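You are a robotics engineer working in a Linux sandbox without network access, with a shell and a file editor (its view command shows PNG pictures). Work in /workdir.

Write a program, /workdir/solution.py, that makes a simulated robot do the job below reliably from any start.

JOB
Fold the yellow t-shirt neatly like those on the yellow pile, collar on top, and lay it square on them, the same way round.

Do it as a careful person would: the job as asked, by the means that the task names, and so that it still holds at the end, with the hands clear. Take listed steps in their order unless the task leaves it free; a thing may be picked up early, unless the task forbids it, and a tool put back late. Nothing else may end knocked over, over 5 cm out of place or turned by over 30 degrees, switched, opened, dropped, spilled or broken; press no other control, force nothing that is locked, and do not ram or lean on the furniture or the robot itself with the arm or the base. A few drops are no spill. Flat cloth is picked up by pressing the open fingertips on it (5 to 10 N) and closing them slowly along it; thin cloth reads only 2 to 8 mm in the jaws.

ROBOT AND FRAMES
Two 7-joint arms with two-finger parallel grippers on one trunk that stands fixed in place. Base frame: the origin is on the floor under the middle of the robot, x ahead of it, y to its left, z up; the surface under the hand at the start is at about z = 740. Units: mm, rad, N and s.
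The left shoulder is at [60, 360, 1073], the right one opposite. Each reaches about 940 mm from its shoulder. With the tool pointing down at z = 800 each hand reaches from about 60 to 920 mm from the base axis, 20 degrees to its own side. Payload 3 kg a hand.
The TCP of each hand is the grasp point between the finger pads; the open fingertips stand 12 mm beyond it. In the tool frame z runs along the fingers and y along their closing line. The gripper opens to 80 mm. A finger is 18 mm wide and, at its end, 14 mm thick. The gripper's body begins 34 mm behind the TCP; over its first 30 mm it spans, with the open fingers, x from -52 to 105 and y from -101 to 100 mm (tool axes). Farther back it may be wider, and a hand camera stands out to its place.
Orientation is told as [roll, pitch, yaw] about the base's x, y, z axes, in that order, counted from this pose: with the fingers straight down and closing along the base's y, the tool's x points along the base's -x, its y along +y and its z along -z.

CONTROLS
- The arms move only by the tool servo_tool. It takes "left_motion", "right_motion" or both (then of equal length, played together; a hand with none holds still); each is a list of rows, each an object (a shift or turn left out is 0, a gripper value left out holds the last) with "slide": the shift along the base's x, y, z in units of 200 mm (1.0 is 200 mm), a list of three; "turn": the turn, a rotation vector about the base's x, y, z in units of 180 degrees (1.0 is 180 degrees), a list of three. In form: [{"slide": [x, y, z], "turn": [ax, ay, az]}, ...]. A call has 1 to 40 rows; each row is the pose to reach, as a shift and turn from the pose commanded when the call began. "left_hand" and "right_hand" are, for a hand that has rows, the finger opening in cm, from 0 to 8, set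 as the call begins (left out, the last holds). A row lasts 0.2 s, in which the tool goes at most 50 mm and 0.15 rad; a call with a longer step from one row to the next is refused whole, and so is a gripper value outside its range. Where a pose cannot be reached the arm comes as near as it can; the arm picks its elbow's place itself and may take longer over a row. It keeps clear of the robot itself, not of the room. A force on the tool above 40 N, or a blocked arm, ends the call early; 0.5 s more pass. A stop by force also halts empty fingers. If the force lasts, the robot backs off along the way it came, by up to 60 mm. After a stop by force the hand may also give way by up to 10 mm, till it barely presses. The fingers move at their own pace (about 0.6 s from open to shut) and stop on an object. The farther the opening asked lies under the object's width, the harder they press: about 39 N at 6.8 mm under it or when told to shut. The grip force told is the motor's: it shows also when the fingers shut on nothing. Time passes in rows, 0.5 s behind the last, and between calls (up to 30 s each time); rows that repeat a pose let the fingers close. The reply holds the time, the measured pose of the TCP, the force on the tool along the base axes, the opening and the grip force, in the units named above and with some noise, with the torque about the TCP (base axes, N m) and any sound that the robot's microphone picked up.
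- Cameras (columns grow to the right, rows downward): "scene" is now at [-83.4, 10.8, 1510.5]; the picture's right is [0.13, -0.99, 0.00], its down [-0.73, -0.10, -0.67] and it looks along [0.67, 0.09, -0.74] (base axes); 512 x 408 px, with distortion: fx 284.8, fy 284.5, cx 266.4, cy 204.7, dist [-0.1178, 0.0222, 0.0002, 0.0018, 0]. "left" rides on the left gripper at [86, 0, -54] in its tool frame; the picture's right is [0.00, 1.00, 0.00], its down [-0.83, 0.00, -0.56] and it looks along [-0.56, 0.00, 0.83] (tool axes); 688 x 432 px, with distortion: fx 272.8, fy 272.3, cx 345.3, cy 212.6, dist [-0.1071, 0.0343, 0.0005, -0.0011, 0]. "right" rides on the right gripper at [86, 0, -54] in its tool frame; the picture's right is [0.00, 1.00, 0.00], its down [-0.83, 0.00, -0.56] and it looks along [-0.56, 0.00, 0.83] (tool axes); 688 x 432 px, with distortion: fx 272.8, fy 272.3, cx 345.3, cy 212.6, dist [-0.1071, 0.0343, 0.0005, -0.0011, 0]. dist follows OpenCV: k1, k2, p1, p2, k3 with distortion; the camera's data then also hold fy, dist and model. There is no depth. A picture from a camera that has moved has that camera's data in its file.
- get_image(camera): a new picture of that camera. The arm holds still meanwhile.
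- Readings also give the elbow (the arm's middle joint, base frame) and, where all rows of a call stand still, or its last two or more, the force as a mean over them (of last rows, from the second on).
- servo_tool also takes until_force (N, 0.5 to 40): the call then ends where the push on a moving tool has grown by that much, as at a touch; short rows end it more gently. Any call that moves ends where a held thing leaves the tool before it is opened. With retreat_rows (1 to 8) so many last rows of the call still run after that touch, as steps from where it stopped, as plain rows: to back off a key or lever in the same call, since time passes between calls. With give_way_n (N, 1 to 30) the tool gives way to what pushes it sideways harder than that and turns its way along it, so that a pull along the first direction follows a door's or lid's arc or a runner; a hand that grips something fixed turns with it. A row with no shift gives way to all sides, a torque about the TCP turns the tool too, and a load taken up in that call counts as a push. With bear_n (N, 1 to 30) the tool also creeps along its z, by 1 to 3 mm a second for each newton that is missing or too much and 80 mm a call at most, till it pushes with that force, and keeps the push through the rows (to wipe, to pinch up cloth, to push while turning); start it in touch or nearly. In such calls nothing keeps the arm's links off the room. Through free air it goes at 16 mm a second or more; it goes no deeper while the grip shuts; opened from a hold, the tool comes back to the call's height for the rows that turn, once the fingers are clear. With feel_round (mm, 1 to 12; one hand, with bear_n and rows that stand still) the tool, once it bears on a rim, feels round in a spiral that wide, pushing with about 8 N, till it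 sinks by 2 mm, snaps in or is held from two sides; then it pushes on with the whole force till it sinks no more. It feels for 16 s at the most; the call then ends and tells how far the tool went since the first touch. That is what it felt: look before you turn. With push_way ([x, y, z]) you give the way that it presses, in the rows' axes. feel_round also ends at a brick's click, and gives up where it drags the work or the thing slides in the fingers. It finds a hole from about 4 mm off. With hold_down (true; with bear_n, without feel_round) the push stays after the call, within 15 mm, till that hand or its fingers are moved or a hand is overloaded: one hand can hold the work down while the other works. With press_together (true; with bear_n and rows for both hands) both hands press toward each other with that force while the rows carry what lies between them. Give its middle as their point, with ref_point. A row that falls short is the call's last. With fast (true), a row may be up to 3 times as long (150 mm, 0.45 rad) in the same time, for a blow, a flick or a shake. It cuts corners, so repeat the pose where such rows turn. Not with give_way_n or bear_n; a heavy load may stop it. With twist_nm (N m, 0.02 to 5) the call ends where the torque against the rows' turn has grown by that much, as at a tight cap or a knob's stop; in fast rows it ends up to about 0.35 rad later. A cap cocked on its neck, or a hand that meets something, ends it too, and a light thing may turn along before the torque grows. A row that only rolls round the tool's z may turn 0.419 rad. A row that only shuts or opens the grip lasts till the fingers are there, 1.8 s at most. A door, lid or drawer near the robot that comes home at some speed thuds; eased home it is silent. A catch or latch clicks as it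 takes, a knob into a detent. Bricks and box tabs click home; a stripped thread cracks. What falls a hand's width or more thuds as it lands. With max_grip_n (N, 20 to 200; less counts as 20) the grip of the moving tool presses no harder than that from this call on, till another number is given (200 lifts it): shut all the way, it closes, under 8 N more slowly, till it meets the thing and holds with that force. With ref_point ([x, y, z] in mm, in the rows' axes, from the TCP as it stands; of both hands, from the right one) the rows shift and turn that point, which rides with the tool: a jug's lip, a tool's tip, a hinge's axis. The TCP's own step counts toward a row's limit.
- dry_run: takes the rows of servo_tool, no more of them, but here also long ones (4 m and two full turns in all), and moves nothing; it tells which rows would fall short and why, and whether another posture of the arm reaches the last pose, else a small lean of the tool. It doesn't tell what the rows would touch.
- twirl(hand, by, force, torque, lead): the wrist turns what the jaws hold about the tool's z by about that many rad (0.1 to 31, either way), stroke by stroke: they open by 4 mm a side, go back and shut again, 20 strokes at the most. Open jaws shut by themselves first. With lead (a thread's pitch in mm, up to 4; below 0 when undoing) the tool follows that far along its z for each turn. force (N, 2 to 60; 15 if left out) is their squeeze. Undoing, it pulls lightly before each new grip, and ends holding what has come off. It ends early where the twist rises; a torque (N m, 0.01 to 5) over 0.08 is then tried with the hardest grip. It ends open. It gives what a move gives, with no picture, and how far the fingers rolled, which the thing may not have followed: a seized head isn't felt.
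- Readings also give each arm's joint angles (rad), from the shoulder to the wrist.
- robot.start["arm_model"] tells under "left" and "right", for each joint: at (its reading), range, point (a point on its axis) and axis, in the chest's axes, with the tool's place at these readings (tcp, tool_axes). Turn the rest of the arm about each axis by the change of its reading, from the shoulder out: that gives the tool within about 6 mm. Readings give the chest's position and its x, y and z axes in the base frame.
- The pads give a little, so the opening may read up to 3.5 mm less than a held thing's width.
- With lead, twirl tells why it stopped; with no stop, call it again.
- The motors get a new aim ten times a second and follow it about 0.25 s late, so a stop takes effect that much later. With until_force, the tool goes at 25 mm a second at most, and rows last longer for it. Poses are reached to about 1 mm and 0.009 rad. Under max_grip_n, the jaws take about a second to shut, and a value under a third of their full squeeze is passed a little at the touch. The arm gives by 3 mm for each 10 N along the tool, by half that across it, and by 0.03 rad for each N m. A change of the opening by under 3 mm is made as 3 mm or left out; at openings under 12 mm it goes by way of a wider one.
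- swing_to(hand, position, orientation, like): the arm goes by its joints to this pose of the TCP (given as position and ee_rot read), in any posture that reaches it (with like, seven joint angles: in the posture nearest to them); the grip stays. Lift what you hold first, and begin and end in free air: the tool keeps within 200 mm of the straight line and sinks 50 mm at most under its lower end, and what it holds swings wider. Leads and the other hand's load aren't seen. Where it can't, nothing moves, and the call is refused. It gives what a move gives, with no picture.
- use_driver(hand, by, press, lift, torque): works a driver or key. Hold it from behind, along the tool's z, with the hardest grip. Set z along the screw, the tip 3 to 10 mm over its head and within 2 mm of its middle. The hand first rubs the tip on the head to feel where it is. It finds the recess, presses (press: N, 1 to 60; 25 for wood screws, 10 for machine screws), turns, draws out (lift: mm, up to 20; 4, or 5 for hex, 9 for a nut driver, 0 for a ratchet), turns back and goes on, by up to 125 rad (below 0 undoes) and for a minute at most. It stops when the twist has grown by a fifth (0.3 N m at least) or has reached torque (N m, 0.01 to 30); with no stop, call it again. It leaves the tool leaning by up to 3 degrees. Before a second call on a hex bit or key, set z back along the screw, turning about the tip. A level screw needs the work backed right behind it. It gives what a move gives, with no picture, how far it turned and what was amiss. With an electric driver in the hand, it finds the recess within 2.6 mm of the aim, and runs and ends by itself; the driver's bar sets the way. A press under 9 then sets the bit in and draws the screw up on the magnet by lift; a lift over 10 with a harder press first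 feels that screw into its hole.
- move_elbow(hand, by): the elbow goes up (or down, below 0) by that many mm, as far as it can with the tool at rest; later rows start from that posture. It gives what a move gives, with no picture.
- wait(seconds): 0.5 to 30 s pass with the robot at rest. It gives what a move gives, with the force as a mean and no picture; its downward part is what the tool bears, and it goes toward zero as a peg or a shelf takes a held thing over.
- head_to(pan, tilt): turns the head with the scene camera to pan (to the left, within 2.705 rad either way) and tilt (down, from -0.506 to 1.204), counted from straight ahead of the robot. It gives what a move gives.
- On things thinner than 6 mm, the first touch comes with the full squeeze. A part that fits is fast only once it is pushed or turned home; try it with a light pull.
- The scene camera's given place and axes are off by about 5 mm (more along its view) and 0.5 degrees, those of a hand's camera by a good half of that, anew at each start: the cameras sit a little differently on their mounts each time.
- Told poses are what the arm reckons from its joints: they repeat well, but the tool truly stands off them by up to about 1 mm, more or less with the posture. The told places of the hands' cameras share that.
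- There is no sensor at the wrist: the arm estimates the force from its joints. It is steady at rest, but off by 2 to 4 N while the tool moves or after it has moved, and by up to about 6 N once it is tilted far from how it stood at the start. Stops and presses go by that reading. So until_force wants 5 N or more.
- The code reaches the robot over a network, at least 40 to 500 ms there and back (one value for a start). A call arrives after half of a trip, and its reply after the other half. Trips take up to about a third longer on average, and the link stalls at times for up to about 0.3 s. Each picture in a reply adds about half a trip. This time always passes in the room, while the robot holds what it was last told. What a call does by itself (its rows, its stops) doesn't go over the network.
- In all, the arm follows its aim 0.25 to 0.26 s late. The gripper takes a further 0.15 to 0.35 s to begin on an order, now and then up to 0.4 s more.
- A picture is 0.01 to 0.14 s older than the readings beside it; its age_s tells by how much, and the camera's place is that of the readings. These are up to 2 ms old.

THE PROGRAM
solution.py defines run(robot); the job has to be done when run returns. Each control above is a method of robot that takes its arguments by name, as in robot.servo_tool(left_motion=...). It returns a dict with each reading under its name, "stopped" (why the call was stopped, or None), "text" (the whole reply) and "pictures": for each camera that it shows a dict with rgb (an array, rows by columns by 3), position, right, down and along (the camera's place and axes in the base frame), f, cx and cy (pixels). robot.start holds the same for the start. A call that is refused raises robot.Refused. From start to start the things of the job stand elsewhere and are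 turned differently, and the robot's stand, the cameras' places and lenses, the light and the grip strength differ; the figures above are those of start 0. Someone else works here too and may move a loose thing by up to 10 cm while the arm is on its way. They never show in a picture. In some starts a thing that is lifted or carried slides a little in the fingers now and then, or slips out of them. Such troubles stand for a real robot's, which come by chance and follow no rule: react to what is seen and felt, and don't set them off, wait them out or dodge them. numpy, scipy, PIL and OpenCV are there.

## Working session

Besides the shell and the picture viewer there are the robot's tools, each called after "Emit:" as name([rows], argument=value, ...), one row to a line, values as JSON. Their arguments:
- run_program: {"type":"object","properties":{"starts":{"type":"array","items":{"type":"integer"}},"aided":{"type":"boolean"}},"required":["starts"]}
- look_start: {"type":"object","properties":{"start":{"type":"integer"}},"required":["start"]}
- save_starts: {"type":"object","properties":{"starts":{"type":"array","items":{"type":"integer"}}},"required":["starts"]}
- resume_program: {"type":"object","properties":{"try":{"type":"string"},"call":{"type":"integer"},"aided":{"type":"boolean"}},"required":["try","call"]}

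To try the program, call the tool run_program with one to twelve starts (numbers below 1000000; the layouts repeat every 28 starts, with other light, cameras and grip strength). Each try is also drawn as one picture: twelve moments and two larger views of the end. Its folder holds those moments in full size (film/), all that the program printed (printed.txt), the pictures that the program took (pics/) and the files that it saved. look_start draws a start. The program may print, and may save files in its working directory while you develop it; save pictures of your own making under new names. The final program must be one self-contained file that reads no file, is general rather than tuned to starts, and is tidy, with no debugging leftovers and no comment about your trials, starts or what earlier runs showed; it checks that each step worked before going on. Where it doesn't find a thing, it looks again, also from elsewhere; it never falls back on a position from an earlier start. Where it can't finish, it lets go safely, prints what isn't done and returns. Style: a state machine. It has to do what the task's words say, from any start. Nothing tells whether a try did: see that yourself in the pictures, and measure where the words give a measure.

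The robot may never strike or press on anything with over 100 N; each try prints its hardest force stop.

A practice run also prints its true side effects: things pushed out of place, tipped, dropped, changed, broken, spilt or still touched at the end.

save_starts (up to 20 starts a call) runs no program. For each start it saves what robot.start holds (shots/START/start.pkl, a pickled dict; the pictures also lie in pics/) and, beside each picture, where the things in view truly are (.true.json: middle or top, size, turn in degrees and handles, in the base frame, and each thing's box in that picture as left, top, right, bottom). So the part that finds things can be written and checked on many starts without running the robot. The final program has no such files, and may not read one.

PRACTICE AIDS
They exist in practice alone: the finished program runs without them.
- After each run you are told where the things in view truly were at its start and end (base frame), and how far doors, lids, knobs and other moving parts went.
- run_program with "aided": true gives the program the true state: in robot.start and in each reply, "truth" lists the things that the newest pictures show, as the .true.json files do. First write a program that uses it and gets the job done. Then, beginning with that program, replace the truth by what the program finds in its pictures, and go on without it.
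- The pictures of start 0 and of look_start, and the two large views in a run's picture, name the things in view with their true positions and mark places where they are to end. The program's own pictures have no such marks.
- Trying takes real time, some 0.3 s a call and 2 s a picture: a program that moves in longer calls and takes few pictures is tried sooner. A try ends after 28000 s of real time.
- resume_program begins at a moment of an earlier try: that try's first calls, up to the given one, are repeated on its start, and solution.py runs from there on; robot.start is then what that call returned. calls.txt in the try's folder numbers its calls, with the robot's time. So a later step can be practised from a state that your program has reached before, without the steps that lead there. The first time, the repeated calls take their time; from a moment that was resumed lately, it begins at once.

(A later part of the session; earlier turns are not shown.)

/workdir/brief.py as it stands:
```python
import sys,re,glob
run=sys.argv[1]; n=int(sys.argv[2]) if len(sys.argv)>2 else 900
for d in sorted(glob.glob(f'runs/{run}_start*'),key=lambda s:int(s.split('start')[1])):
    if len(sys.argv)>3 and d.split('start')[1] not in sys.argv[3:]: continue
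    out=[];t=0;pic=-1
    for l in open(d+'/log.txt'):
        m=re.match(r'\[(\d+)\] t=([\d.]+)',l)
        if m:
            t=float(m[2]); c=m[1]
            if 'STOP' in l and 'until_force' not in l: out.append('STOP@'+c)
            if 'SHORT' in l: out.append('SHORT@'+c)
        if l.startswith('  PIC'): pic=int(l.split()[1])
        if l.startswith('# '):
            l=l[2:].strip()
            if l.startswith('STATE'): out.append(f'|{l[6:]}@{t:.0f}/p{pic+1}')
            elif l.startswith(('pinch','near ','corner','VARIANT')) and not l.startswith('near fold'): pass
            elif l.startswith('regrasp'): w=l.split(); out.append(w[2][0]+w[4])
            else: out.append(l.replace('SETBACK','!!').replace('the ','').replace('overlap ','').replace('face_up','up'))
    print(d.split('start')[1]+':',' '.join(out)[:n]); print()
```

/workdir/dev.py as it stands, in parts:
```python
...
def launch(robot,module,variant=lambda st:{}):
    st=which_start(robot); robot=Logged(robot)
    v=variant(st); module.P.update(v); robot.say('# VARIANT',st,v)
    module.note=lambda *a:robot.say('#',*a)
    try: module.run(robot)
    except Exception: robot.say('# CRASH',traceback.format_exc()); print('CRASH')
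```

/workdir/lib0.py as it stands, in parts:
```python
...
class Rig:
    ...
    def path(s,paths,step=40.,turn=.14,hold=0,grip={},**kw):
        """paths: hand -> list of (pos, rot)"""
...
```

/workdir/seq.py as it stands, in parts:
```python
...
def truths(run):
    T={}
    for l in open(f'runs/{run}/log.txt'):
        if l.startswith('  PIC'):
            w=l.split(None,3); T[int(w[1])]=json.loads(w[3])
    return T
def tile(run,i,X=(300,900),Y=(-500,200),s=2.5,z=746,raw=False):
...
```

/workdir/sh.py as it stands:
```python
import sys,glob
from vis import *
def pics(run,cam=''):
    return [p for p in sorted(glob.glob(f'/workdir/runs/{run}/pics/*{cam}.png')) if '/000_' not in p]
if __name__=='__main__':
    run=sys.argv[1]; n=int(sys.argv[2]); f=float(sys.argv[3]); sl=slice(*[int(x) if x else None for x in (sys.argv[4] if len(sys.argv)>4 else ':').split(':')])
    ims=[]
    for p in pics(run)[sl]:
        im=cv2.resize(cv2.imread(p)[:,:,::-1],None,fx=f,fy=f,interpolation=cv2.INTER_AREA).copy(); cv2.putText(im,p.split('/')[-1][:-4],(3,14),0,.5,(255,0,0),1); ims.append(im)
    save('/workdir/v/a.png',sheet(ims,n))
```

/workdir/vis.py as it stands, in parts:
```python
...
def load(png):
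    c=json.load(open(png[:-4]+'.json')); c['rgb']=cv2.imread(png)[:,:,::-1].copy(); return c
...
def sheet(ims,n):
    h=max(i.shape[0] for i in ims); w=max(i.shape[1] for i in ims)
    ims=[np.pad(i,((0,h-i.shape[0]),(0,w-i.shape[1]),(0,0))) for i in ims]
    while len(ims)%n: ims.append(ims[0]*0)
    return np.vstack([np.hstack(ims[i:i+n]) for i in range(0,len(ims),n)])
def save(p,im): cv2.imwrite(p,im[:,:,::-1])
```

```bash
cd /workdir && cat > solution.py <<'E'
import sys
sys.path.insert(0,'/workdir')
import shirt,dev
V={1:dict(plan='A',U=140,fold_along='v',half_across=0),8:dict(plan='B',fold_along='v',half_across=0),
   10:dict(plan='A',U=165,fold_along='u',half_across=1),22:dict(plan='B',fold_along='u',half_across=1),
   6:dict(plan='A',U=165,fold_along='v',half_across=0),17:dict(plan='B',fold_along='v',half_across=1),
   24:dict(plan='A',U=140,fold_along='u',half_across=0),18:dict(plan='B',fold_along='u',half_across=0),
   19:dict(plan='A',U=140,fold_along='v',half_across=1),15:dict(plan='B',U=140,fold_along='v',half_across=0),
   0:dict(plan='A',U=165,fold_along='u',half_across=0),9:dict(plan='B',U=140,fold_along='u',half_across=0)}
def run(robot):
    dev.launch(robot,shirt,lambda st:dict(V[st],limit=330))
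E
```

```text
(no output)
```

Emit:
run_program(starts=[1,8,10,22,6,17,24,18,19,15,0,9], aided=true)

```text
start 1: the program ran to its end; ended at 344 s after 177 calls; force stops 0; side effects: painting tee is still touched; picture: runs/011_start1/film.png
truly, at the start (base frame, mm): yellow t-shirt middle [600.0, 200.0, 778.0], its own corners (two of the hem, then the upper outer ends) [[584.0, 167.0, 746.0], [580.0, 226.0, 746.0], [552.0, 280.0, 746.0], [651.0, 167.0, 746.0]], the middle of its top edge [601.0, 244.0, 792.0], 18% lying open; felt basket middle [592.0, 209.0, 770.0], turned -77.0 degrees
truly, at the end (base frame, mm): yellow t-shirt middle [568.0, -250.0, 1078.0], its own corners (two of the hem, then the upper outer ends) [[564.0, -262.0, 1277.0], [556.0, -327.0, 1083.0], [621.0, -213.0, 850.0], [544.0, -321.0, 1031.0]], the middle of its top edge [562.0, -285.0, 925.0], 10% lying open

start 8: the program ran to its end; ended at 341 s after 146 calls; force stops 0; side effects: none; picture: runs/011_start8/film.png
truly, at the start (base frame, mm): yellow t-shirt middle [556.0, 245.0, 778.0], its own corners (two of the hem, then the upper outer ends) [[523.0, 230.0, 746.0], [557.0, 278.0, 746.0], [569.0, 337.0, 746.0], [575.0, 188.0, 746.0]], the middle of its top edge [584.0, 279.0, 792.0], 19% lying open; felt basket middle [555.0, 257.0, 770.0], turned -116.0 degrees
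truly, at the end (base frame, mm): yellow t-shirt middle [677.0, -523.0, 790.0], its own corners (two of the hem, then the upper outer ends) [[619.0, -471.0, 796.0], [535.0, -540.0, 806.0], [732.0, -552.0, 784.0], [789.0, -478.0, 741.0]], the middle of its top edge [697.0, -424.0, 747.0], 29% lying open; felt basket middle [556.0, 259.0, 770.0], turned -117.0 degrees; folded yellow t-shirt middle [624.0, -561.0, 771.0], turned -72.0 degrees; folded yellow t-shirt middle [626.0, -566.0, 750.0], turned -74.0 degrees

start 10: the program ran to its end; ended at 275 s after 131 calls; force stops 0; side effects: none; picture: runs/011_start10/film.png
truly, at the start (base frame, mm): yellow t-shirt middle [558.0, 246.0, 778.0], its own corners (two of the hem, then the upper outer ends) [[525.0, 231.0, 746.0], [559.0, 279.0, 746.0], [571.0, 339.0, 746.0], [578.0, 189.0, 746.0]], the middle of its top edge [586.0, 281.0, 792.0], 19% lying open; felt basket middle [557.0, 258.0, 770.0], turned -115.0 degrees
truly, at the end (base frame, mm): yellow t-shirt middle [641.0, -558.0, 800.0], its own corners (two of the hem, then the upper outer ends) [[674.0, -478.0, 789.0], [718.0, -532.0, 801.0], [780.0, -580.0, 788.0], [648.0, -566.0, 803.0]], the middle of its top edge [633.0, -513.0, 818.0], 24% lying open; felt basket middle [559.0, 257.0, 770.0], turned -116.0 degrees; folded yellow t-shirt middle [676.0, -551.0, 771.0], turned -70.0 degrees; folded yellow t-shirt middle [678.0, -557.0, 750.0], turned -72.0 degrees

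start 22: the program ran to its end; ended at 267 s after 130 calls; force stops 0; side effects: painting tee is still touched; picture: runs/011_start22/film.png
truly, at the start (base frame, mm): yellow t-shirt middle [513.0, 163.0, 778.0], its own corners (two of the hem, then the upper outer ends) [[488.0, 136.0, 746.0], [502.0, 194.0, 746.0], [490.0, 253.0, 746.0], [552.0, 117.0, 746.0]], the middle of its top edge [526.0, 205.0, 792.0], 18% lying open; felt basket middle [508.0, 174.0, 770.0], turned -93.0 degrees
truly, at the end (base frame, mm): yellow t-shirt middle [676.0, -23.0, 958.0], its own corners (two of the hem, then the upper outer ends) [[678.0, 200.0, 1074.0], [635.0, 62.0, 954.0], [694.0, -259.0, 1052.0], [670.0, 122.0, 783.0]], the middle of its top edge [639.0, -130.0, 839.0], 23% lying open; felt basket middle [508.0, 365.0, 770.0], turned -90.0 degrees

start 6: the program ran to its end; ended at 342 s after 163 calls; force stops 0; side effects: none; picture: runs/011_start6/film.png
truly, at the start (base frame, mm): yellow t-shirt middle [657.0, 184.0, 778.0], its own corners (two of the hem, then the upper outer ends) [[630.0, 159.0, 746.0], [647.0, 216.0, 746.0], [639.0, 275.0, 746.0], [693.0, 136.0, 746.0]], the middle of its top edge [672.0, 226.0, 792.0], 18% lying open; felt basket middle [652.0, 195.0, 770.0], turned -97.0 degrees
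truly, at the end (base frame, mm): yellow t-shirt middle [661.0, -466.0, 792.0], its own corners (two of the hem, then the upper outer ends) [[588.0, -382.0, 794.0], [698.0, -438.0, 783.0], [755.0, -460.0, 741.0], [699.0, -432.0, 787.0]], the middle of its top edge [764.0, -412.0, 751.0], 27% lying open; felt basket middle [652.0, 200.0, 770.0], turned -97.0 degrees; folded yellow t-shirt middle [636.0, -466.0, 771.0], turned -77.0 degrees; folded yellow t-shirt middle [638.0, -468.0, 750.0], turned -79.0 degrees

start 17: the program ran to its end; ended at 344 s after 159 calls; force stops 0; side effects: none; picture: runs/011_start17/film.png
truly, at the start (base frame, mm): yellow t-shirt middle [616.0, 210.0, 778.0], its own corners (two of the hem, then the upper outer ends) [[588.0, 186.0, 746.0], [608.0, 242.0, 746.0], [604.0, 302.0, 746.0], [649.0, 160.0, 746.0]], the middle of its top edge [634.0, 251.0, 792.0], 18% lying open; felt basket middle [612.0, 221.0, 770.0], turned -101.0 degrees
truly, at the end (base frame, mm): yellow t-shirt middle [527.0, -549.0, 802.0], its own corners (two of the hem, then the upper outer ends) [[596.0, -453.0, 786.0], [604.0, -557.0, 783.0], [607.0, -617.0, 778.0], [525.0, -482.0, 800.0]], the middle of its top edge [578.0, -467.0, 814.0], 22% lying open; felt basket middle [613.0, 218.0, 770.0], turned -100.0 degrees; folded yellow t-shirt middle [530.0, -538.0, 771.0], turned -62.0 degrees; folded yellow t-shirt middle [533.0, -549.0, 750.0], turned -65.0 degrees

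start 24: the program ran to its end; ended at 305 s after 144 calls; force stops 0; side effects: none; picture: runs/011_start24/film.png
truly, at the start (base frame, mm): yellow t-shirt middle [594.0, 236.0, 778.0], its own corners (two of the hem, then the upper outer ends) [[584.0, 201.0, 746.0], [570.0, 259.0, 746.0], [533.0, 306.0, 746.0], [650.0, 213.0, 746.0]], the middle of its top edge [586.0, 280.0, 792.0], 18% lying open; felt basket middle [584.0, 243.0, 770.0], turned -67.0 degrees
truly, at the end (base frame, mm): yellow t-shirt middle [516.0, -456.0, 793.0], its own corners (two of the hem, then the upper outer ends) [[539.0, -485.0, 783.0], [483.0, -492.0, 783.0], [561.0, -447.0, 805.0], [597.0, -312.0, 743.0]], the middle of its top edge [614.0, -438.0, 769.0], 32% lying open; felt basket middle [582.0, 248.0, 770.0], turned -67.0 degrees; folded yellow t-shirt middle [495.0, -463.0, 771.0], turned -79.0 degrees; folded yellow t-shirt middle [497.0, -465.0, 750.0], turned -81.0 degrees

start 18: the program ran to its end; ended at 344 s after 198 calls; force stops 0; side effects: painting tee is still touched; picture: runs/011_start18/film.png
truly, at the start (base frame, mm): yellow t-shirt middle [696.0, 236.0, 778.0], its own corners (two of the hem, then the upper outer ends) [[679.0, 203.0, 746.0], [676.0, 263.0, 746.0], [649.0, 316.0, 746.0], [746.0, 203.0, 746.0]], the middle of its top edge [697.0, 280.0, 792.0], 19% lying open
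truly, at the end (base frame, mm): yellow t-shirt middle [592.0, -168.0, 1227.0], its own corners (two of the hem, then the upper outer ends) [[585.0, -224.0, 1438.0], [544.0, -233.0, 1234.0], [570.0, -196.0, 1008.0], [628.0, -222.0, 1169.0]], the middle of its top edge [625.0, -134.0, 1077.0], 11% lying open

start 19: the program ran to its end; ended at 195 s after 107 calls; force stops 0; side effects: painting tee is still touched; picture: runs/011_start19/film.png
truly, at the start (base frame, mm): yellow t-shirt middle [700.0, 103.0, 778.0], its own corners (two of the hem, then the upper outer ends) [[680.0, 72.0, 746.0], [683.0, 132.0, 746.0], [661.0, 188.0, 746.0], [747.0, 66.0, 746.0]], the middle of its top edge [705.0, 147.0, 792.0], 18% lying open; felt basket middle [693.0, 113.0, 770.0], turned -83.0 degrees
truly, at the end (base frame, mm): yellow t-shirt middle [525.0, -70.0, 748.0], its own corners (two of the hem, then the upper outer ends) [[745.0, -145.0, 742.0], [682.0, 87.0, 745.0], [398.0, 92.0, 758.0], [544.0, -195.0, 741.0]], the middle of its top edge [363.0, -125.0, 742.0], 65% lying open; felt basket middle [693.0, 367.0, 770.0], turned -90.0 degrees; folded yellow t-shirt middle [726.0, -575.0, 771.0], turned -73.0 degrees; folded yellow t-shirt middle [728.0, -578.0, 750.0], turned -76.0 degrees

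start 15: the program ran to its end; ended at 315 s after 142 calls; force stops 0; side effects: none; picture: runs/011_start15/film.png
truly, at the start (base frame, mm): yellow t-shirt middle [664.0, 236.0, 778.0], its own corners (two of the hem, then the upper outer ends) [[642.0, 206.0, 746.0], [649.0, 265.0, 746.0], [631.0, 323.0, 746.0], [708.0, 194.0, 746.0]], the middle of its top edge [672.0, 279.0, 792.0], 19% lying open; felt basket middle [657.0, 246.0, 770.0], turned -87.0 degrees
truly, at the end (base frame, mm): yellow t-shirt middle [755.0, -448.0, 784.0], its own corners (two of the hem, then the upper outer ends) [[752.0, -402.0, 803.0], [627.0, -531.0, 809.0], [769.0, -421.0, 784.0], [857.0, -343.0, 745.0]], the middle of its top edge [763.0, -358.0, 742.0], 27% lying open; felt basket middle [660.0, 252.0, 770.0], turned -87.0 degrees; folded yellow t-shirt middle [702.0, -516.0, 771.0], turned -66.0 degrees; folded yellow t-shirt middle [704.0, -525.0, 750.0], turned -69.0 degrees

start 0: the program ran to its end; ended at 336 s after 159 calls; force stops 0; side effects: none; picture: runs/011_start0/film.png
truly, at the start (base frame, mm): yellow t-shirt middle [713.0, 156.0, 778.0], its own corners (two of the hem, then the upper outer ends) [[699.0, 122.0, 746.0], [691.0, 181.0, 746.0], [659.0, 232.0, 746.0], [766.0, 128.0, 746.0]], the middle of its top edge [710.0, 201.0, 792.0], 19% lying open; felt basket middle [704.0, 164.0, 770.0], turned -72.0 degrees
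truly, at the end (base frame, mm): yellow t-shirt middle [674.0, -86.0, 748.0], its own corners (two of the hem, then the upper outer ends) [[808.0, -303.0, 742.0], [506.0, -267.0, 742.0], [447.0, 22.0, 752.0], [912.0, -7.0, 757.0]], the middle of its top edge [663.0, -35.0, 758.0], 73% lying open; felt basket middle [705.0, 397.0, 770.0], turned -90.0 degrees

start 9: the program ran to its end; ended at 356 s after 171 calls; force stops 0; side effects: none; picture: runs/011_start9/film.png
truly, at the start (base frame, mm): yellow t-shirt middle [719.0, 179.0, 778.0], its own corners (two of the hem, then the upper outer ends) [[688.0, 159.0, 746.0], [714.0, 212.0, 746.0], [716.0, 273.0, 746.0], [747.0, 126.0, 746.0]], the middle of its top edge [740.0, 218.0, 792.0], 19% lying open; felt basket middle [715.0, 191.0, 770.0], turned -106.0 degrees
truly, at the end (base frame, mm): yellow t-shirt middle [753.0, -643.0, 802.0], its own corners (two of the hem, then the upper outer ends) [[818.0, -584.0, 786.0], [796.0, -645.0, 790.0], [751.0, -579.0, 806.0], [809.0, -646.0, 809.0]], the middle of its top edge [863.0, -593.0, 783.0], 23% lying open; folded yellow t-shirt middle [772.0, -631.0, 771.0], turned -60.0 degrees; folded yellow t-shirt middle [774.0, -643.0, 750.0], turned -63.0 degrees; felt basket middle [716.0, 395.0, 770.0], turned -90.0 degrees
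```

```bash
cd /workdir && python brief.py 011 2200
```

```text
0: |survey@0/p0 basket [703. 162.] [261. 192.] 18.4 |pick_up@7/p3 |shake_out@20/p3 r213 |shake_out@36/p6 |make_room@40/p6 basket [703. 162.] [261. 192.] 18.4 basket wall 4.9 basket [703. 396.] [192. 258.] 0.0 |shake_out@58/p8 |shake_out@75/p11 |shake_out@92/p14 l438 |shake_out@109/p17 r461 |find_corner@118/p20 hem hand right apex at -0.30 span 231 -> 340 |inspect@159/p23 inspect 1130 up 1 Spread(537,-282 a75.1 ov0.73 top53 hem [-127.   64.] [88. 99.] cuff [-191.  335.] [190. 325.] area 97) |take_shoulders@162/p24 shoulders [[-163.0, 343.0], [155.0, 352.0]] pair cost 65 room 67 span 294 -> 396 |inspect@205/p25 inspect 1202 up 0 Spread(632,-358 a80.6 ov0.79 top28 hem [-123.   79.] [138.  72.] cuff [-228.  330.] [214. 350.] area 110) |take_shoulders@214/p26 shoulders [[-162.0, 365.0], [164.0, 352.0]] pair cost 63 room 182 span 323 -> 359 |inspect@246/p27 inspect 1201 up 0 Spread(652,-308 a87.3 ov0.84 top78 hem [-140.   26.] [142.  13.] cuff [-213.  308.] [216. 290.] area 113) |take_shoulders@254/p28 shoulders [[-164.0, 332.0], [162.0, 297.0]] pair cost 48 room 178 span 325 -> 371 |inspect@288/p29 inspect 1142 up 0 Spread(661,-358 a86.4 ov0.78 top29 hem [-138.   80.] [142.  72.] cuff [-221.  364.] [225. 343.] area 111) |take_shoulders@295/p30 shoulders [[-163.0, 380.0], [164.0, 347.0]] pair cost 63 room 177 span 324 -> 362 |inspect@328/p31 inspect 1070 up 0 Spread(649,-368 a84.3 ov0.75 top27 hem [-139.   91.] [144.  85.] cuff [-228.  363.] [218. 369.] area 106)

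1: |survey@0/p0 basket [592. 208.] [258. 189.] 13.0 |pick_up@7/p3 |shake_out@18/p3 r335 |shake_out@36/p6 |make_room@38/p6 basket [591. 207.] [258. 189.] 13.0 basket wall 4.8 basket [593. 397.] [186. 254.] 0.0 |shake_out@57/p8 l423 |shake_out@77/p11 r427 |find_corner@87/p14 hem hand right apex at -0.18 span 191 -> 282 |inspect@129/p17 inspect 790 up 0 Spread(492,-266 a86.5 ov0.44 top25 hem [-168.  125.] [187. 310.] cuff [-150.  322.] [183. 321.] area 57) !! shirt does not lie open |recover@132/p18 |pick_up@138/p19 |shake_out@150/p19 l375 |shake_out@173/p22 r321 |shake_out@190/p25 l356 |shake_out@207/p28 r347 |shake_out@222/p31 l390 |find_corner@238/p34 hem hand left apex at -0.01 span 191 -> 311 |inspect@279/p37 inspect 779 up 1 Spread(704,-2 a-186.4 ov0.57 top50 hem [-134.   12.] [-6. 40.] cuff [-208.  326.] [ 78. 384.] area 73) !! shirt does not lie open |recover@283/p38 |pick_up@292/p39 |shake_out@306/p39 l384 |shake_out@328/p42 r446

6: |survey@0/p0 basket [651. 194.] [190. 257.] -6.7 |pick_up@6/p3 |shake_out@18/p3 r202 |shake_out@35/p6 |make_room@40/p6 basket [651. 193.] [189. 257.] -6.8 basket wall 4.8 basket [651. 395.] [254. 186.] 0.0 |shake_out@58/p8 l345 |shake_out@80/p11 r394 |shake_out@92/p14 |shake_out@108/p17 |shake_out@123/p20 l430 |find_corner@134/p23 hem hand right apex at 0.14 span 193 -> 274 |inspect@173/p26 inspect 1259 up 0 Spread(347,-16 a-10.0 ov0.83 top37 hem [-93.  13.] [144.  13.] cuff [-183.  323.] [124. 326.] area 105) |take_shoulders@176/p27 shoulders [[-163.0, 335.0], [106.0, 340.0]] pair cost 23 room 262 span 259 -> 368 |inspect@211/p28 inspect 1560 up 0 Spread(570,-229 a75.2 ov0.94 top18 hem [-133.   30.] [143.  17.] cuff [-226.  325.] [214. 295.] area 131) |fold_side@217/p29 side -1 [[-226.0, 325.0], [-133.0, 30.0]] [86. 70.] one side Spread(577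,-238 a78.2 ov0.92 top15 hem [-17.  22.] [140.  20.] cuff [-25. 388.] [215. 291.] area 84) |fold_side@244/p30 first fold at hem 47 at collar 50 side 1 [[196.0, 312.0], [140.0, 20.0]] [114.  88.] strip Block(636,-43 a75.4 134x399 out5 fill0.92) |fold_in_half@273/p31 packet Block(659,28 a85.1 135x247 out26 fill1.01) |stack@291/p32 pile Block(630,-469 a14.1 174x213 out1 fill0.94) result Block(663,-465 a6.2 169x278 out8 fill0.88) |return_basket@325/p37 basket [651. 396.] [184. 254.] 0.0 basket wall 4.8 basket [651. 195.] [188. 256.] -6.7

8: |survey@0/p0 basket [552. 256.] [194. 263.] -26.6 |pick_up@7/p3 |shake_out@18/p3 r213 |shake_out@36/p6 |make_room@39/p6 basket [553. 257.] [194. 263.] -26.6 basket wall 4.9 basket [554. 395.] [190. 260.] 0.0 |shake_out@57/p8 l443 |shake_out@76/p11 r421 |shake_out@89/p14 l447 |find_corner@98/p17 hem hand right apex at -0.34 span 233 -> 337 |inspect@138/p20 inspect 1141 up 1 Spread(452,-232 a70.9 ov0.80 top69 hem [-141.    6.] [123.  66.] cuff [-203.  308.] [225. 302.] area 109) |take_shoulders@143/p21 shoulders [[-162.0, 320.0], [163.0, 318.0]] pair cost 6 room 247 span 317 -> 398 |inspect@169/p22 inspect 1216 up 0 Spread(728,-57 a-177.4 ov0.84 top78 hem [-134.   21.] [143.  10.] cuff [-209.  306.] [224. 308.] area 113) |take_hem@173/p23 pair cost 13 room 269 span 267 -> 318 |inspect@202/p24 inspect 1555 up 0 Spread(585,143 a-97.6 ov0.97 top7 hem [-135.   12.] [146.   8.] cuff [-180.  347.] [170. 335.] area 133) |fold_side@209/p25 side 1 [[168.0, 339.0], [146.0, 8.0]] [86. 70.] one side Spread(590,151 a-99.7 ov0.94 top5 hem [-131.   16.] [27.  8.] cuff [-188.  339.] [ 39. 390.] area 86) |fold_side@234/p26 first fold at hem 47 at collar 48 side -1 [[-179.0, 352.0], [-131.0, 16.0]] [115.  88.] strip Block(576,-50 a-96.4 129x415 out15 fill1.00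) |fold_in_half@267/p27 packet Block(566,-118 a-96.0 145x249 out6 fill0.93) |stack@291/p28 pile Block(615,-559 a19.4 174x215 out1 fill0.94) result Block(646,-537 a28.9 168x287 out12 fill0.88) |return_basket@326/p33 basket [554. 394.] [260. 192.] 0.0 basket wall 4.9 basket [553. 258.] [194. 262.] -26.6

9: |survey@0/p0 basket [716. 191.] [194. 263.] -15.9 |pick_up@7/p3 |shake_out@17/p3 r205 |shake_out@34/p6 |make_room@38/p6 basket [715. 191.] [194. 263.] -15.9 basket wall 4.9 basket [716. 395.] [194. 260.] 0.0 |shake_out@56/p8 l359 |shake_out@77/p11 r375 |shake_out@89/p14 l394 |find_corner@100/p17 hem hand right apex at -0.07 span 191 -> 255 |inspect@139/p20 inspect 1322 up 0 Spread(401,-0 a-15.3 ov0.82 top14 hem [-75.  21.] [154.  73.] cuff [-192.  317.] [152. 347.] area 106) |take_shoulders@142/p21 shoulders [[-135.0, 365.0], [138.0, 353.0]] pair cost 31 room 272 span 261 -> 351 |inspect@168/p22 inspect 1225 up 1 Spread(833,-60 a-181.4 ov0.86 top67 hem [-142.    7.] [133.  13.] cuff [-221.  316.] [207. 327.] area 121) |take_hem@172/p23 pair cost 462 room 269 span 259 -> 305 |inspect@202/p24 inspect 1568 up 1 Spread(692,63 a-101.9 ov0.97 top6 hem [-145.    4.] [134.  19.] cuff [-186.  330.] [178. 346.] area 133) |take_hem@210/p25 pair cost 81 room 69 span 257 -> 317 |inspect@251/p26 inspect 1527 up 0 Spread(691,89 a-96.2 ov0.92 top9 hem [-139.   55.] [140.  18.] cuff [-219.  315.] [197. 318.] area 124) |fold_side@258/p27 side 1 [[194.0, 320.0], [140.0, 18.0]] [86. 70.] one side Spread(679,96 a-96.0 ov0.93 top7 hem [-133.   50.] [50. 34.] cuff [-223.  315.] [ 69. 382.] area 93) |fold_side@281/p28 first fold at hem 67 at collar 86 side -1 [[-222.0, 316.0], [-133.0, 50.0]] [91. 73.] strip Block(669,-112 a-96.8 152x390 out14 fill0.97) |fold_in_half@305/p29 packet Block(659,-187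 a-96.8 151x206 out2 fill0.95) |stack@323/p30 pile Block(766,-633 a30.8 173x213 out1 fill0.94) result Block(767,-633 a31.4 169x211 out4 fill0.95)

10: |survey@0/p0 basket [553. 255.] [191. 260.] -25.8 |pick_up@7/p3 |shake_out@16/p3 r208 |shake_out@31/p6 |make_room@33/p6 basket [554. 255.] [191. 259.] -25.6 basket wall 5.0 basket [551. 394.] [188. 258.] 0.0 |shake_out@48/p8 l407 |shake_out@68/p11 r398 |shake_out@84/p14 l393 |find_corner@92/p17 hem hand right apex at -0.25 span 192 -> 278 |inspect@129/p20 inspect 1297 up 0 Spread(313,-15 a-16.7 ov0.83 top26 hem [-109.   13.] [137.  49.] cuff [-188.  328.] [116. 345.] area 105) |take_shoulders@133/p21 shoulders [[-150.0, 348.0], [111.0, 350.0]] pair cost 10 room 255 span 249 -> 330 |inspect@159/p22 inspect 1317 up 0 Spread(515,-248 a84.5 ov0.85 top17 hem [-139.   61.] [139.  53.] cuff [-144.  354.] [180. 359.] area 111) |fold_side@165/p23 side -1 [[-121.0, 392.0], [-139.0, 61.0]] [86. 70.] one side Spread(515,-244 a90.9 ov0.87 top21 hem [-76.  63.] [133.  39.] cuff [-126.  350.] [207. 344.] area 94) |fold_side@180/p24 first fold at hem 46 at collar 136 side 1 [[205.0, 347.0], [133.0, 39.0]] [63. 83.] strip Block(505,-21 a98.8 160x368 out38 fill1.03) |fold_in_half@204/p25 packet Block(477,88 a147.0 169x190 out23 fill0.80) |stack@226/p26 pile Block(662,-553 a21.3 172x212 out1 fill0.94) result Block(661,-549 a19.6 184x212 out9 fill0.91) |return_basket@261/p31 basket [551. 394.] [188. 258.] 0.0 basket wall 5.0 basket [555. 252.] [192. 259.] -26.6

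15: |survey@0/p0 basket [656. 246.] [259. 191.] 2.6 |pick_up@7/p3 |shake_out@18/p3 r238 |shake_out@34/p6 |make_room@37/p6 basket [656. 245.] [259. 190.] 2.5 basket wall 4.8 basket [656. 398.] [188. 256.] 0.0 |shake_out@55/p8 l434 |shake_out@73/p11 r457 |find_corner@81/p14 hem hand right apex at -0.20 span 226 -> 338 |inspect@121/p17 inspect 1106 up 1 Spread(437,-259 a66.2 ov0.65 top37 hem [-112.   99.] [188. 252.] cuff [-203.  336.] [216. 299.] area 90) |take_shoulders@124/p18 shoulders [[-138.0, 355.0], [137.0, 363.0]] pair cost 6 room 218 span 266 -> 344 |inspect@155/p19 inspect 1315 up 0 Spread(783,-39 a-175.6 ov0.90 top51 hem [-122.   31.] [146.  12.] cuff [-193.  341.] [217. 321.] area 124) |take_hem@158/p20 pair cost 29 room 259 span 257 -> 311 |inspect@188/p21 inspect 1556 up 0 Spread(683,101 a-96.4 ov0.96 top0 hem [-140.   12.] [146.  -2.] cuff [-174.  350.] [202. 305.] area 137) |fold_side@194/p22 side 1 [[165.0, 355.0], [146.0, -2.0]] [86. 70.] one side Spread(691,108 a-97.6 ov0.97 top4 hem [-128.   13.] [44.  8.] cuff [-169.  351.] [ 42. 393.] area 90) |fold_side@219/p23 first fold at hem 52 at collar 76 side -1 [[-168.0, 353.0], [-128.0, 13.0]] [98. 84.] strip Block(675,-89 a-97.9 131x421 out22 fill1.02) |fold_in_half@245/p24 packet Block(665,-148 a-100.1 148x259 out12 fill0.90) |stack@267/p25 pile Block(693,-518 a24.5 178x221 out1 fill0.94) result Block(728,-483 a39.3 174x312 out16 fill0.81) |return_basket@302/p30 basket [654. 398.] [256. 188.] 0.0 basket wall 4.8 basket [658. 250.] [259. 190.] 2.6

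17: |survey@0/p0 basket [607. 218.] [195. 263.] -10.3 |pick_up@7/p3 |shake_out@17/p3 r201 |shake_out@34/p6 |make_room@35/p6 basket [607. 218.] [194. 263.] -10.3 basket wall 4.8 basket [606. 393.] [260. 194.] 0.0 |shake_out@56/p8 l354 |shake_out@75/p11 r375 |shake_out@87/p14 l439 |find_corner@99/p17 hem hand right apex at -0.19 span 243 -> 340 |inspect@140/p20 inspect 1398 up 1 Spread(458,-247 a72.9 ov0.87 top21 hem [-132.   12.] [113. 104.] cuff [-198.  326.] [195. 323.] area 119) |take_shoulders@146/p21 shoulders [[-159.0, 346.0], [160.0, 356.0]] pair cost 6 room 233 span 310 -> 375 |inspect@174/p22 inspect 1283 up 0 Spread(746,-35 a-175.2 ov0.87 top58 hem [-145.   37.] [140.  13.] cuff [-213.  311.] [213. 315.] area 119) |take_hem@177/p23 pair cost 22 room 277 span 275 -> 322 |inspect@206/p24 inspect 1566 up 0 Spread(631,141 a-99.8 ov0.97 top8 hem [-145.   15.] [148.   4.] cuff [-175.  337.] [186. 340.] area 132) |fold_side@211/p25 side 1 [[185.0, 342.0], [148.0, 4.0]] [86. 70.] one side Spread(632,147 a-101.1 ov0.96 top18 hem [-140.   18.] [28.  4.] cuff [-179.  337.] [ 26. 391.] area 85) |fold_side@236/p26 first fold at hem 53 at collar 52 side -1 [[-173.0, 342.0], [-140.0, 18.0]] [112.  84.] strip Block(609,-50 a-96.2 133x419 out17 fill0.97) |fold_in_half@268/p27 packet Block(594,-211 a-95.3 147x239 out12 fill0.88) |stack@291/p28 pile Block(520,-539 a28.5 175x216 out1 fill0.95) result Block(521,-542 a28.3 178x211 out9 fill0.93) |return_basket@326/p33 basket [606. 393.] [260. 194.] 0.0 basket wall 4.8 basket [608. 215.] [194. 263.] -10.0

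18: |survey@0/p0 basket [688. 248.] [257. 189.] 12.1 |pick_up@8/p3 |shake_out@21/p3 r329 |shake_out@38/p6 |make_room@40/p6 basket [689. 247.] [257. 189.] 12.1 basket wall 4.9 basket [689. 401.] [186. 254.] 0.0 |shake_out@60/p8 |shake_out@78/p11 |shake_out@92/p14 |shake_out@105/p17 |shake_out@120/p20 |shake_out@133/p23 |shake_out@146/p26 |shake_out@159/p29 |shake_out@174/p32 |shake_out@188/p35 |shake_out@204/p38 |shake_out@220/p41 |shake_out@234/p44 |shake_out@251/p47 |shake_out@267/p50 |shake_out@282/p53 |shake_out@298/p56 |shake_out@314/p59 |shake_out@330/p62

19: |survey@0/p0 basket [693. 113.] [263. 193.] 6.8 |pick_up@7/p3 |shake_out@20/p3 r331 |shake_out@35/p6 |make_room@39/p6 basket [693. 113.] [264. 193.] 6.7 basket wall 4.9 basket [694. 360.] [176. 260.] 0.0 |shake_out@59/p8 l437 |shake_out@79/p11 r423 |shake_out@90/p14 l428 |find_corner@100/p17 hem hand left apex at 0.34 span 195 -> 263 |inspect@140/p20 inspect 894 up 1 Spread(314,-83 a0.5 ov0.71 top30 hem [-169.   69.] [69. 70.] cuff [-169.  354.] [ 82. 417.] area 92) !! shirt does not lie open |recover@143/p21 |pick_up@149/p22 !! a pinch caught nothing |recover@159/p22 |pick_up@165/p23 !! a pinch caught nothing |recover@171/p23 |pick_up@177/p24 !! a pinch caught nothing |recover@183/p24 |pick_up@189/p25 !! a pinch caught nothing

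22: |survey@0/p0 basket [509. 174.] [194. 263.] -3.6 |pick_up@7/p3 |shake_out@18/p3 r223 |shake_out@39/p6 |make_room@41/p6 basket [509. 174.] [194. 264.] -3.6 basket wall 4.9 STOP@32 !! a move was stopped: stopped in row 4 (left hand): arm was blocked (forearm on something outside); commanded pose is now measured one |recover@67/p7 |shake_out@75/p7 l419 |shake_out@95/p10 r401 |shake_out@109/p13 l433 |find_corner@121/p16 hem hand right apex at -0.21 span 222 -> 338 |inspect@166/p19 inspect 1067 up 1 Spread(374,-246 a58.1 ov0.62 top30 hem [-139.  122.] [204. 278.] cuff [-202.  316.] [194. 307.] area 83) |take_shoulders@172/p20 shoulders [[-160.0, 338.0], [150.0, 356.0]] pair cost 148 room 260 STOP@89 !! a move was stopped: stopped in row 6 (left hand): arm was blocked (forearm on something outside); commanded pose is now measured one |recover@192/p20 STOP@94 !! a move was stopped: stopped in row 5 (left hand): arm was blocked (forearm on something outside); commanded pose is now measured one |recover@202/p20 STOP@96 !! a move was stopped: stopped in row 1 (left hand): arm was blocked (forearm on something outside); commanded pose is now measured one |recover@205/p20 |shake_out@211/p20 l450 |shake_out@233/p23 r450 |shake_out@249/p26 l483 |find_corner@261/p29 !! cloth slipped out of right hand

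24: |survey@0/p0 basket [584. 245.] [261. 192.] 23.2 |pick_up@7/p3 |shake_out@16/p3 r337 |shake_out@34/p6 |make_room@37/p6 basket [583. 245.] [261. 191.] 23.2 basket wall 4.8 basket [585. 399.] [190. 258.] 0.0 |shake_out@60/p8 l434 |shake_out@80/p11 r444 |find_corner@92/p14 hem hand right apex at -0.33 span 253 -> 340 |inspect@133/p17 inspect 1231 up 1 Spread(461,-246 a74.1 ov0.86 top63 hem [-137.    7.] [110.  26.] cuff [-192.  329.] [225. 301.] area 117) |take_shoulders@139/p18 shoulders [[-138.0, 341.0], [139.0, 354.0]] pair cost 66 room 60 span 253 -> 348 |inspect@177/p19 inspect 1301 up 0 Spread(573,-207 a81.9 ov0.88 top59 hem [-144.   19.] [145.  12.] cuff [-221.  302.] [222. 320.] area 122) |fold_side@183/p20 side -1 [[-202.0, 322.0], [-144.0, 19.0]] [86. 70.] one side Spread(570,-213 a83.1 ov0.89 top55 hem [-66.  23.] [138.  14.] cuff [-69. 355.] [224. 317.] area 93) |fold_side@208/p21 first fold at hem 85 at collar 97 side 1 [[223.0, 318.0], [138.0, 14.0]] [82. 61.] strip Block(591,-30 a84.8 157x369 out4 fill0.96) |fold_in_half@238/p22 packet Block(595,31 a82.4 157x212 out9 fill0.94) |stack@256/p23 pile Block(488,-465 a11.8 175x215 out1 fill0.94) result Block(510,-455 a17.7 170x271 out16 fill0.95) |return_basket@287/p28 basket [585. 399.] [190. 258.] 0.0 basket wall 4.8 basket [581. 248.] [262. 192.] 23.2
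```

```bash
cd /workdir && python seq.py 011 6 8:20,22,24-27 17:20,22,24-27 15:17,19,21-24 9:22,24,26-29
```

```text
(no output)
```

View /workdir/v/a.png

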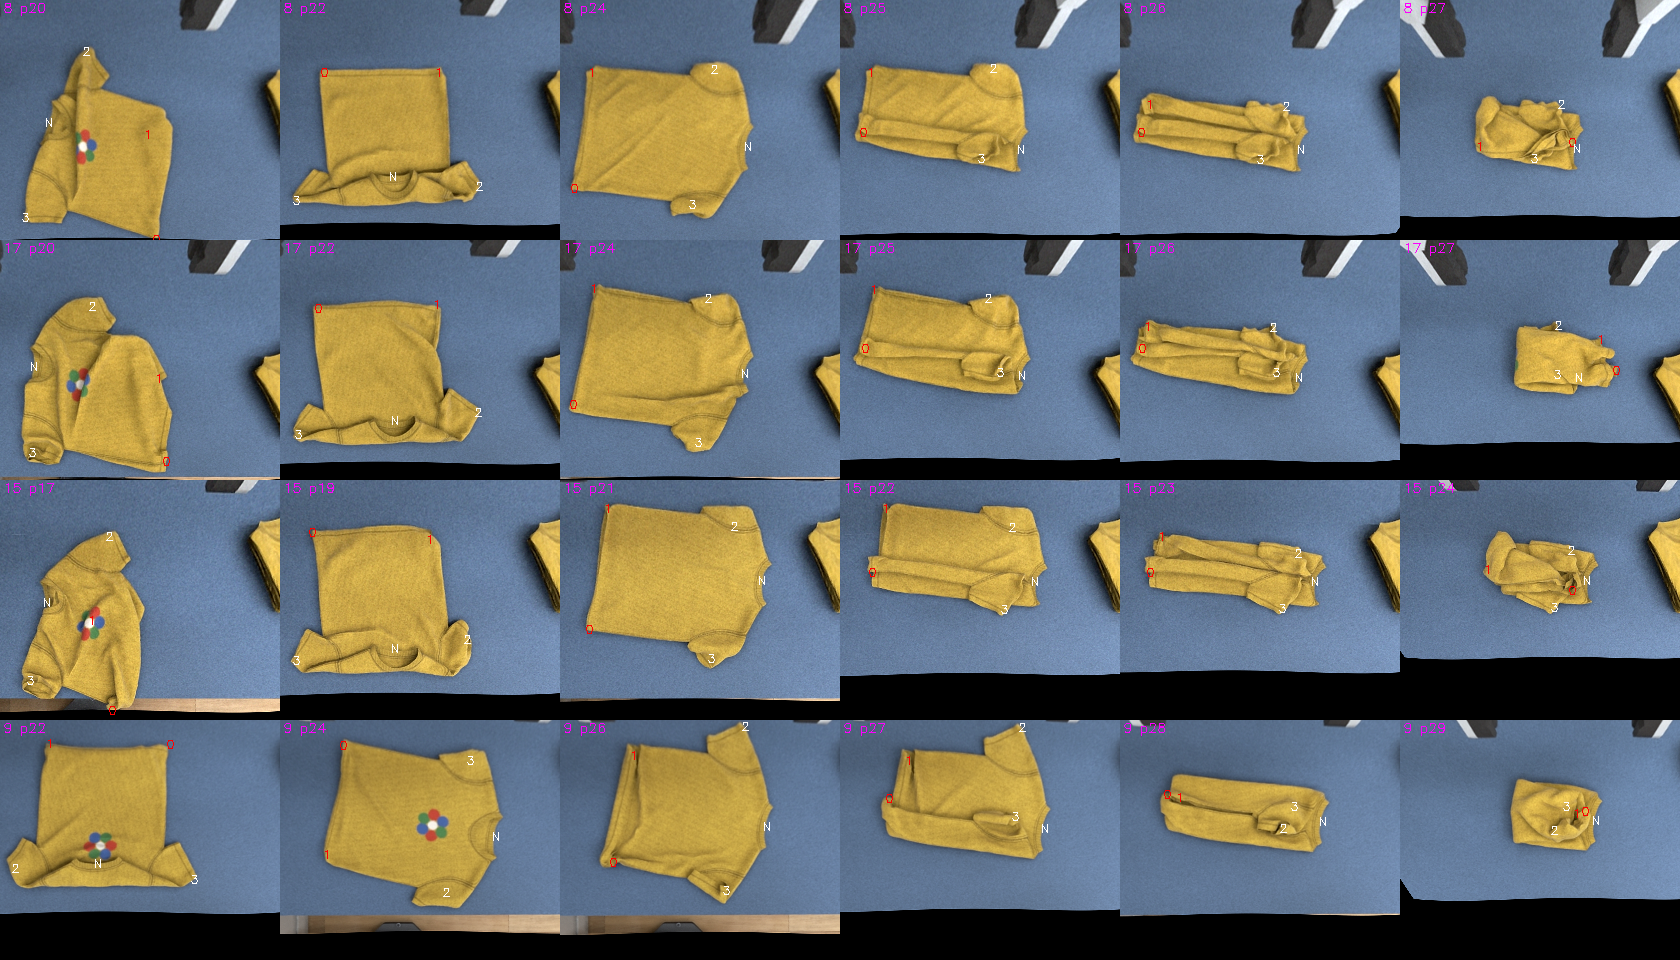

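```bash
cd /workdir && python - <<'E'
from seq import *
ims=[]
for st,p0 in (('9',30),('17',28),('8',28),('24',23)):
    run='011_start'+st; ps=pics(run)
    T=truths(run); c=[x for x in T[p0] if 'folded' in x['name']][0]['centre']
    X=(c[0]-200,c[0]+200);Y=(c[1]-200,c[1]+200)
    ims+=[tile(run,p0,X,Y,1.25,781)]
    ims+=[tile(run,p0+i,X,Y,1.25) for i in (1,2,3)]
    ims+=[tile(run,p0+4,X,Y,1.25,795)]
save('v/a.png',sheet(ims,5))
E
python - <<'E'
import json
t=json.load(open('/workdir/shots/0/pics/000_scene.true.json'))
print(json.dumps(t)[:1500])
E
```

```text
{"time_s": 0.0, "things": [{"name": "yellow t-shirt", "centre": [713.0, 156.0, 778.0], "corners": [[821.0, 176.0, 771.0], [669.0, 244.0, 762.0], [593.0, 137.0, 747.0], [714.0, 74.0, 757.0]], "top_z": 847.0, "own_corners": [[699.0, 122.0, 746.0], [691.0, 181.0, 746.0], [659.0, 232.0, 746.0], [766.0, 128.0, 746.0]], "lies_open": 0.19, "neck": [710.0, 201.0, 792.0], "box": [233, 155, 278, 200]}, {"name": "felt basket", "centre": [704.0, 164.0, 770.0], "size": [190.0, 260.0, 60.0], "yaw": -72.0, "tilt": 0, "foot_top_z": [740.0, 800.0], "box": [227, 152, 285, 212]}]}
```

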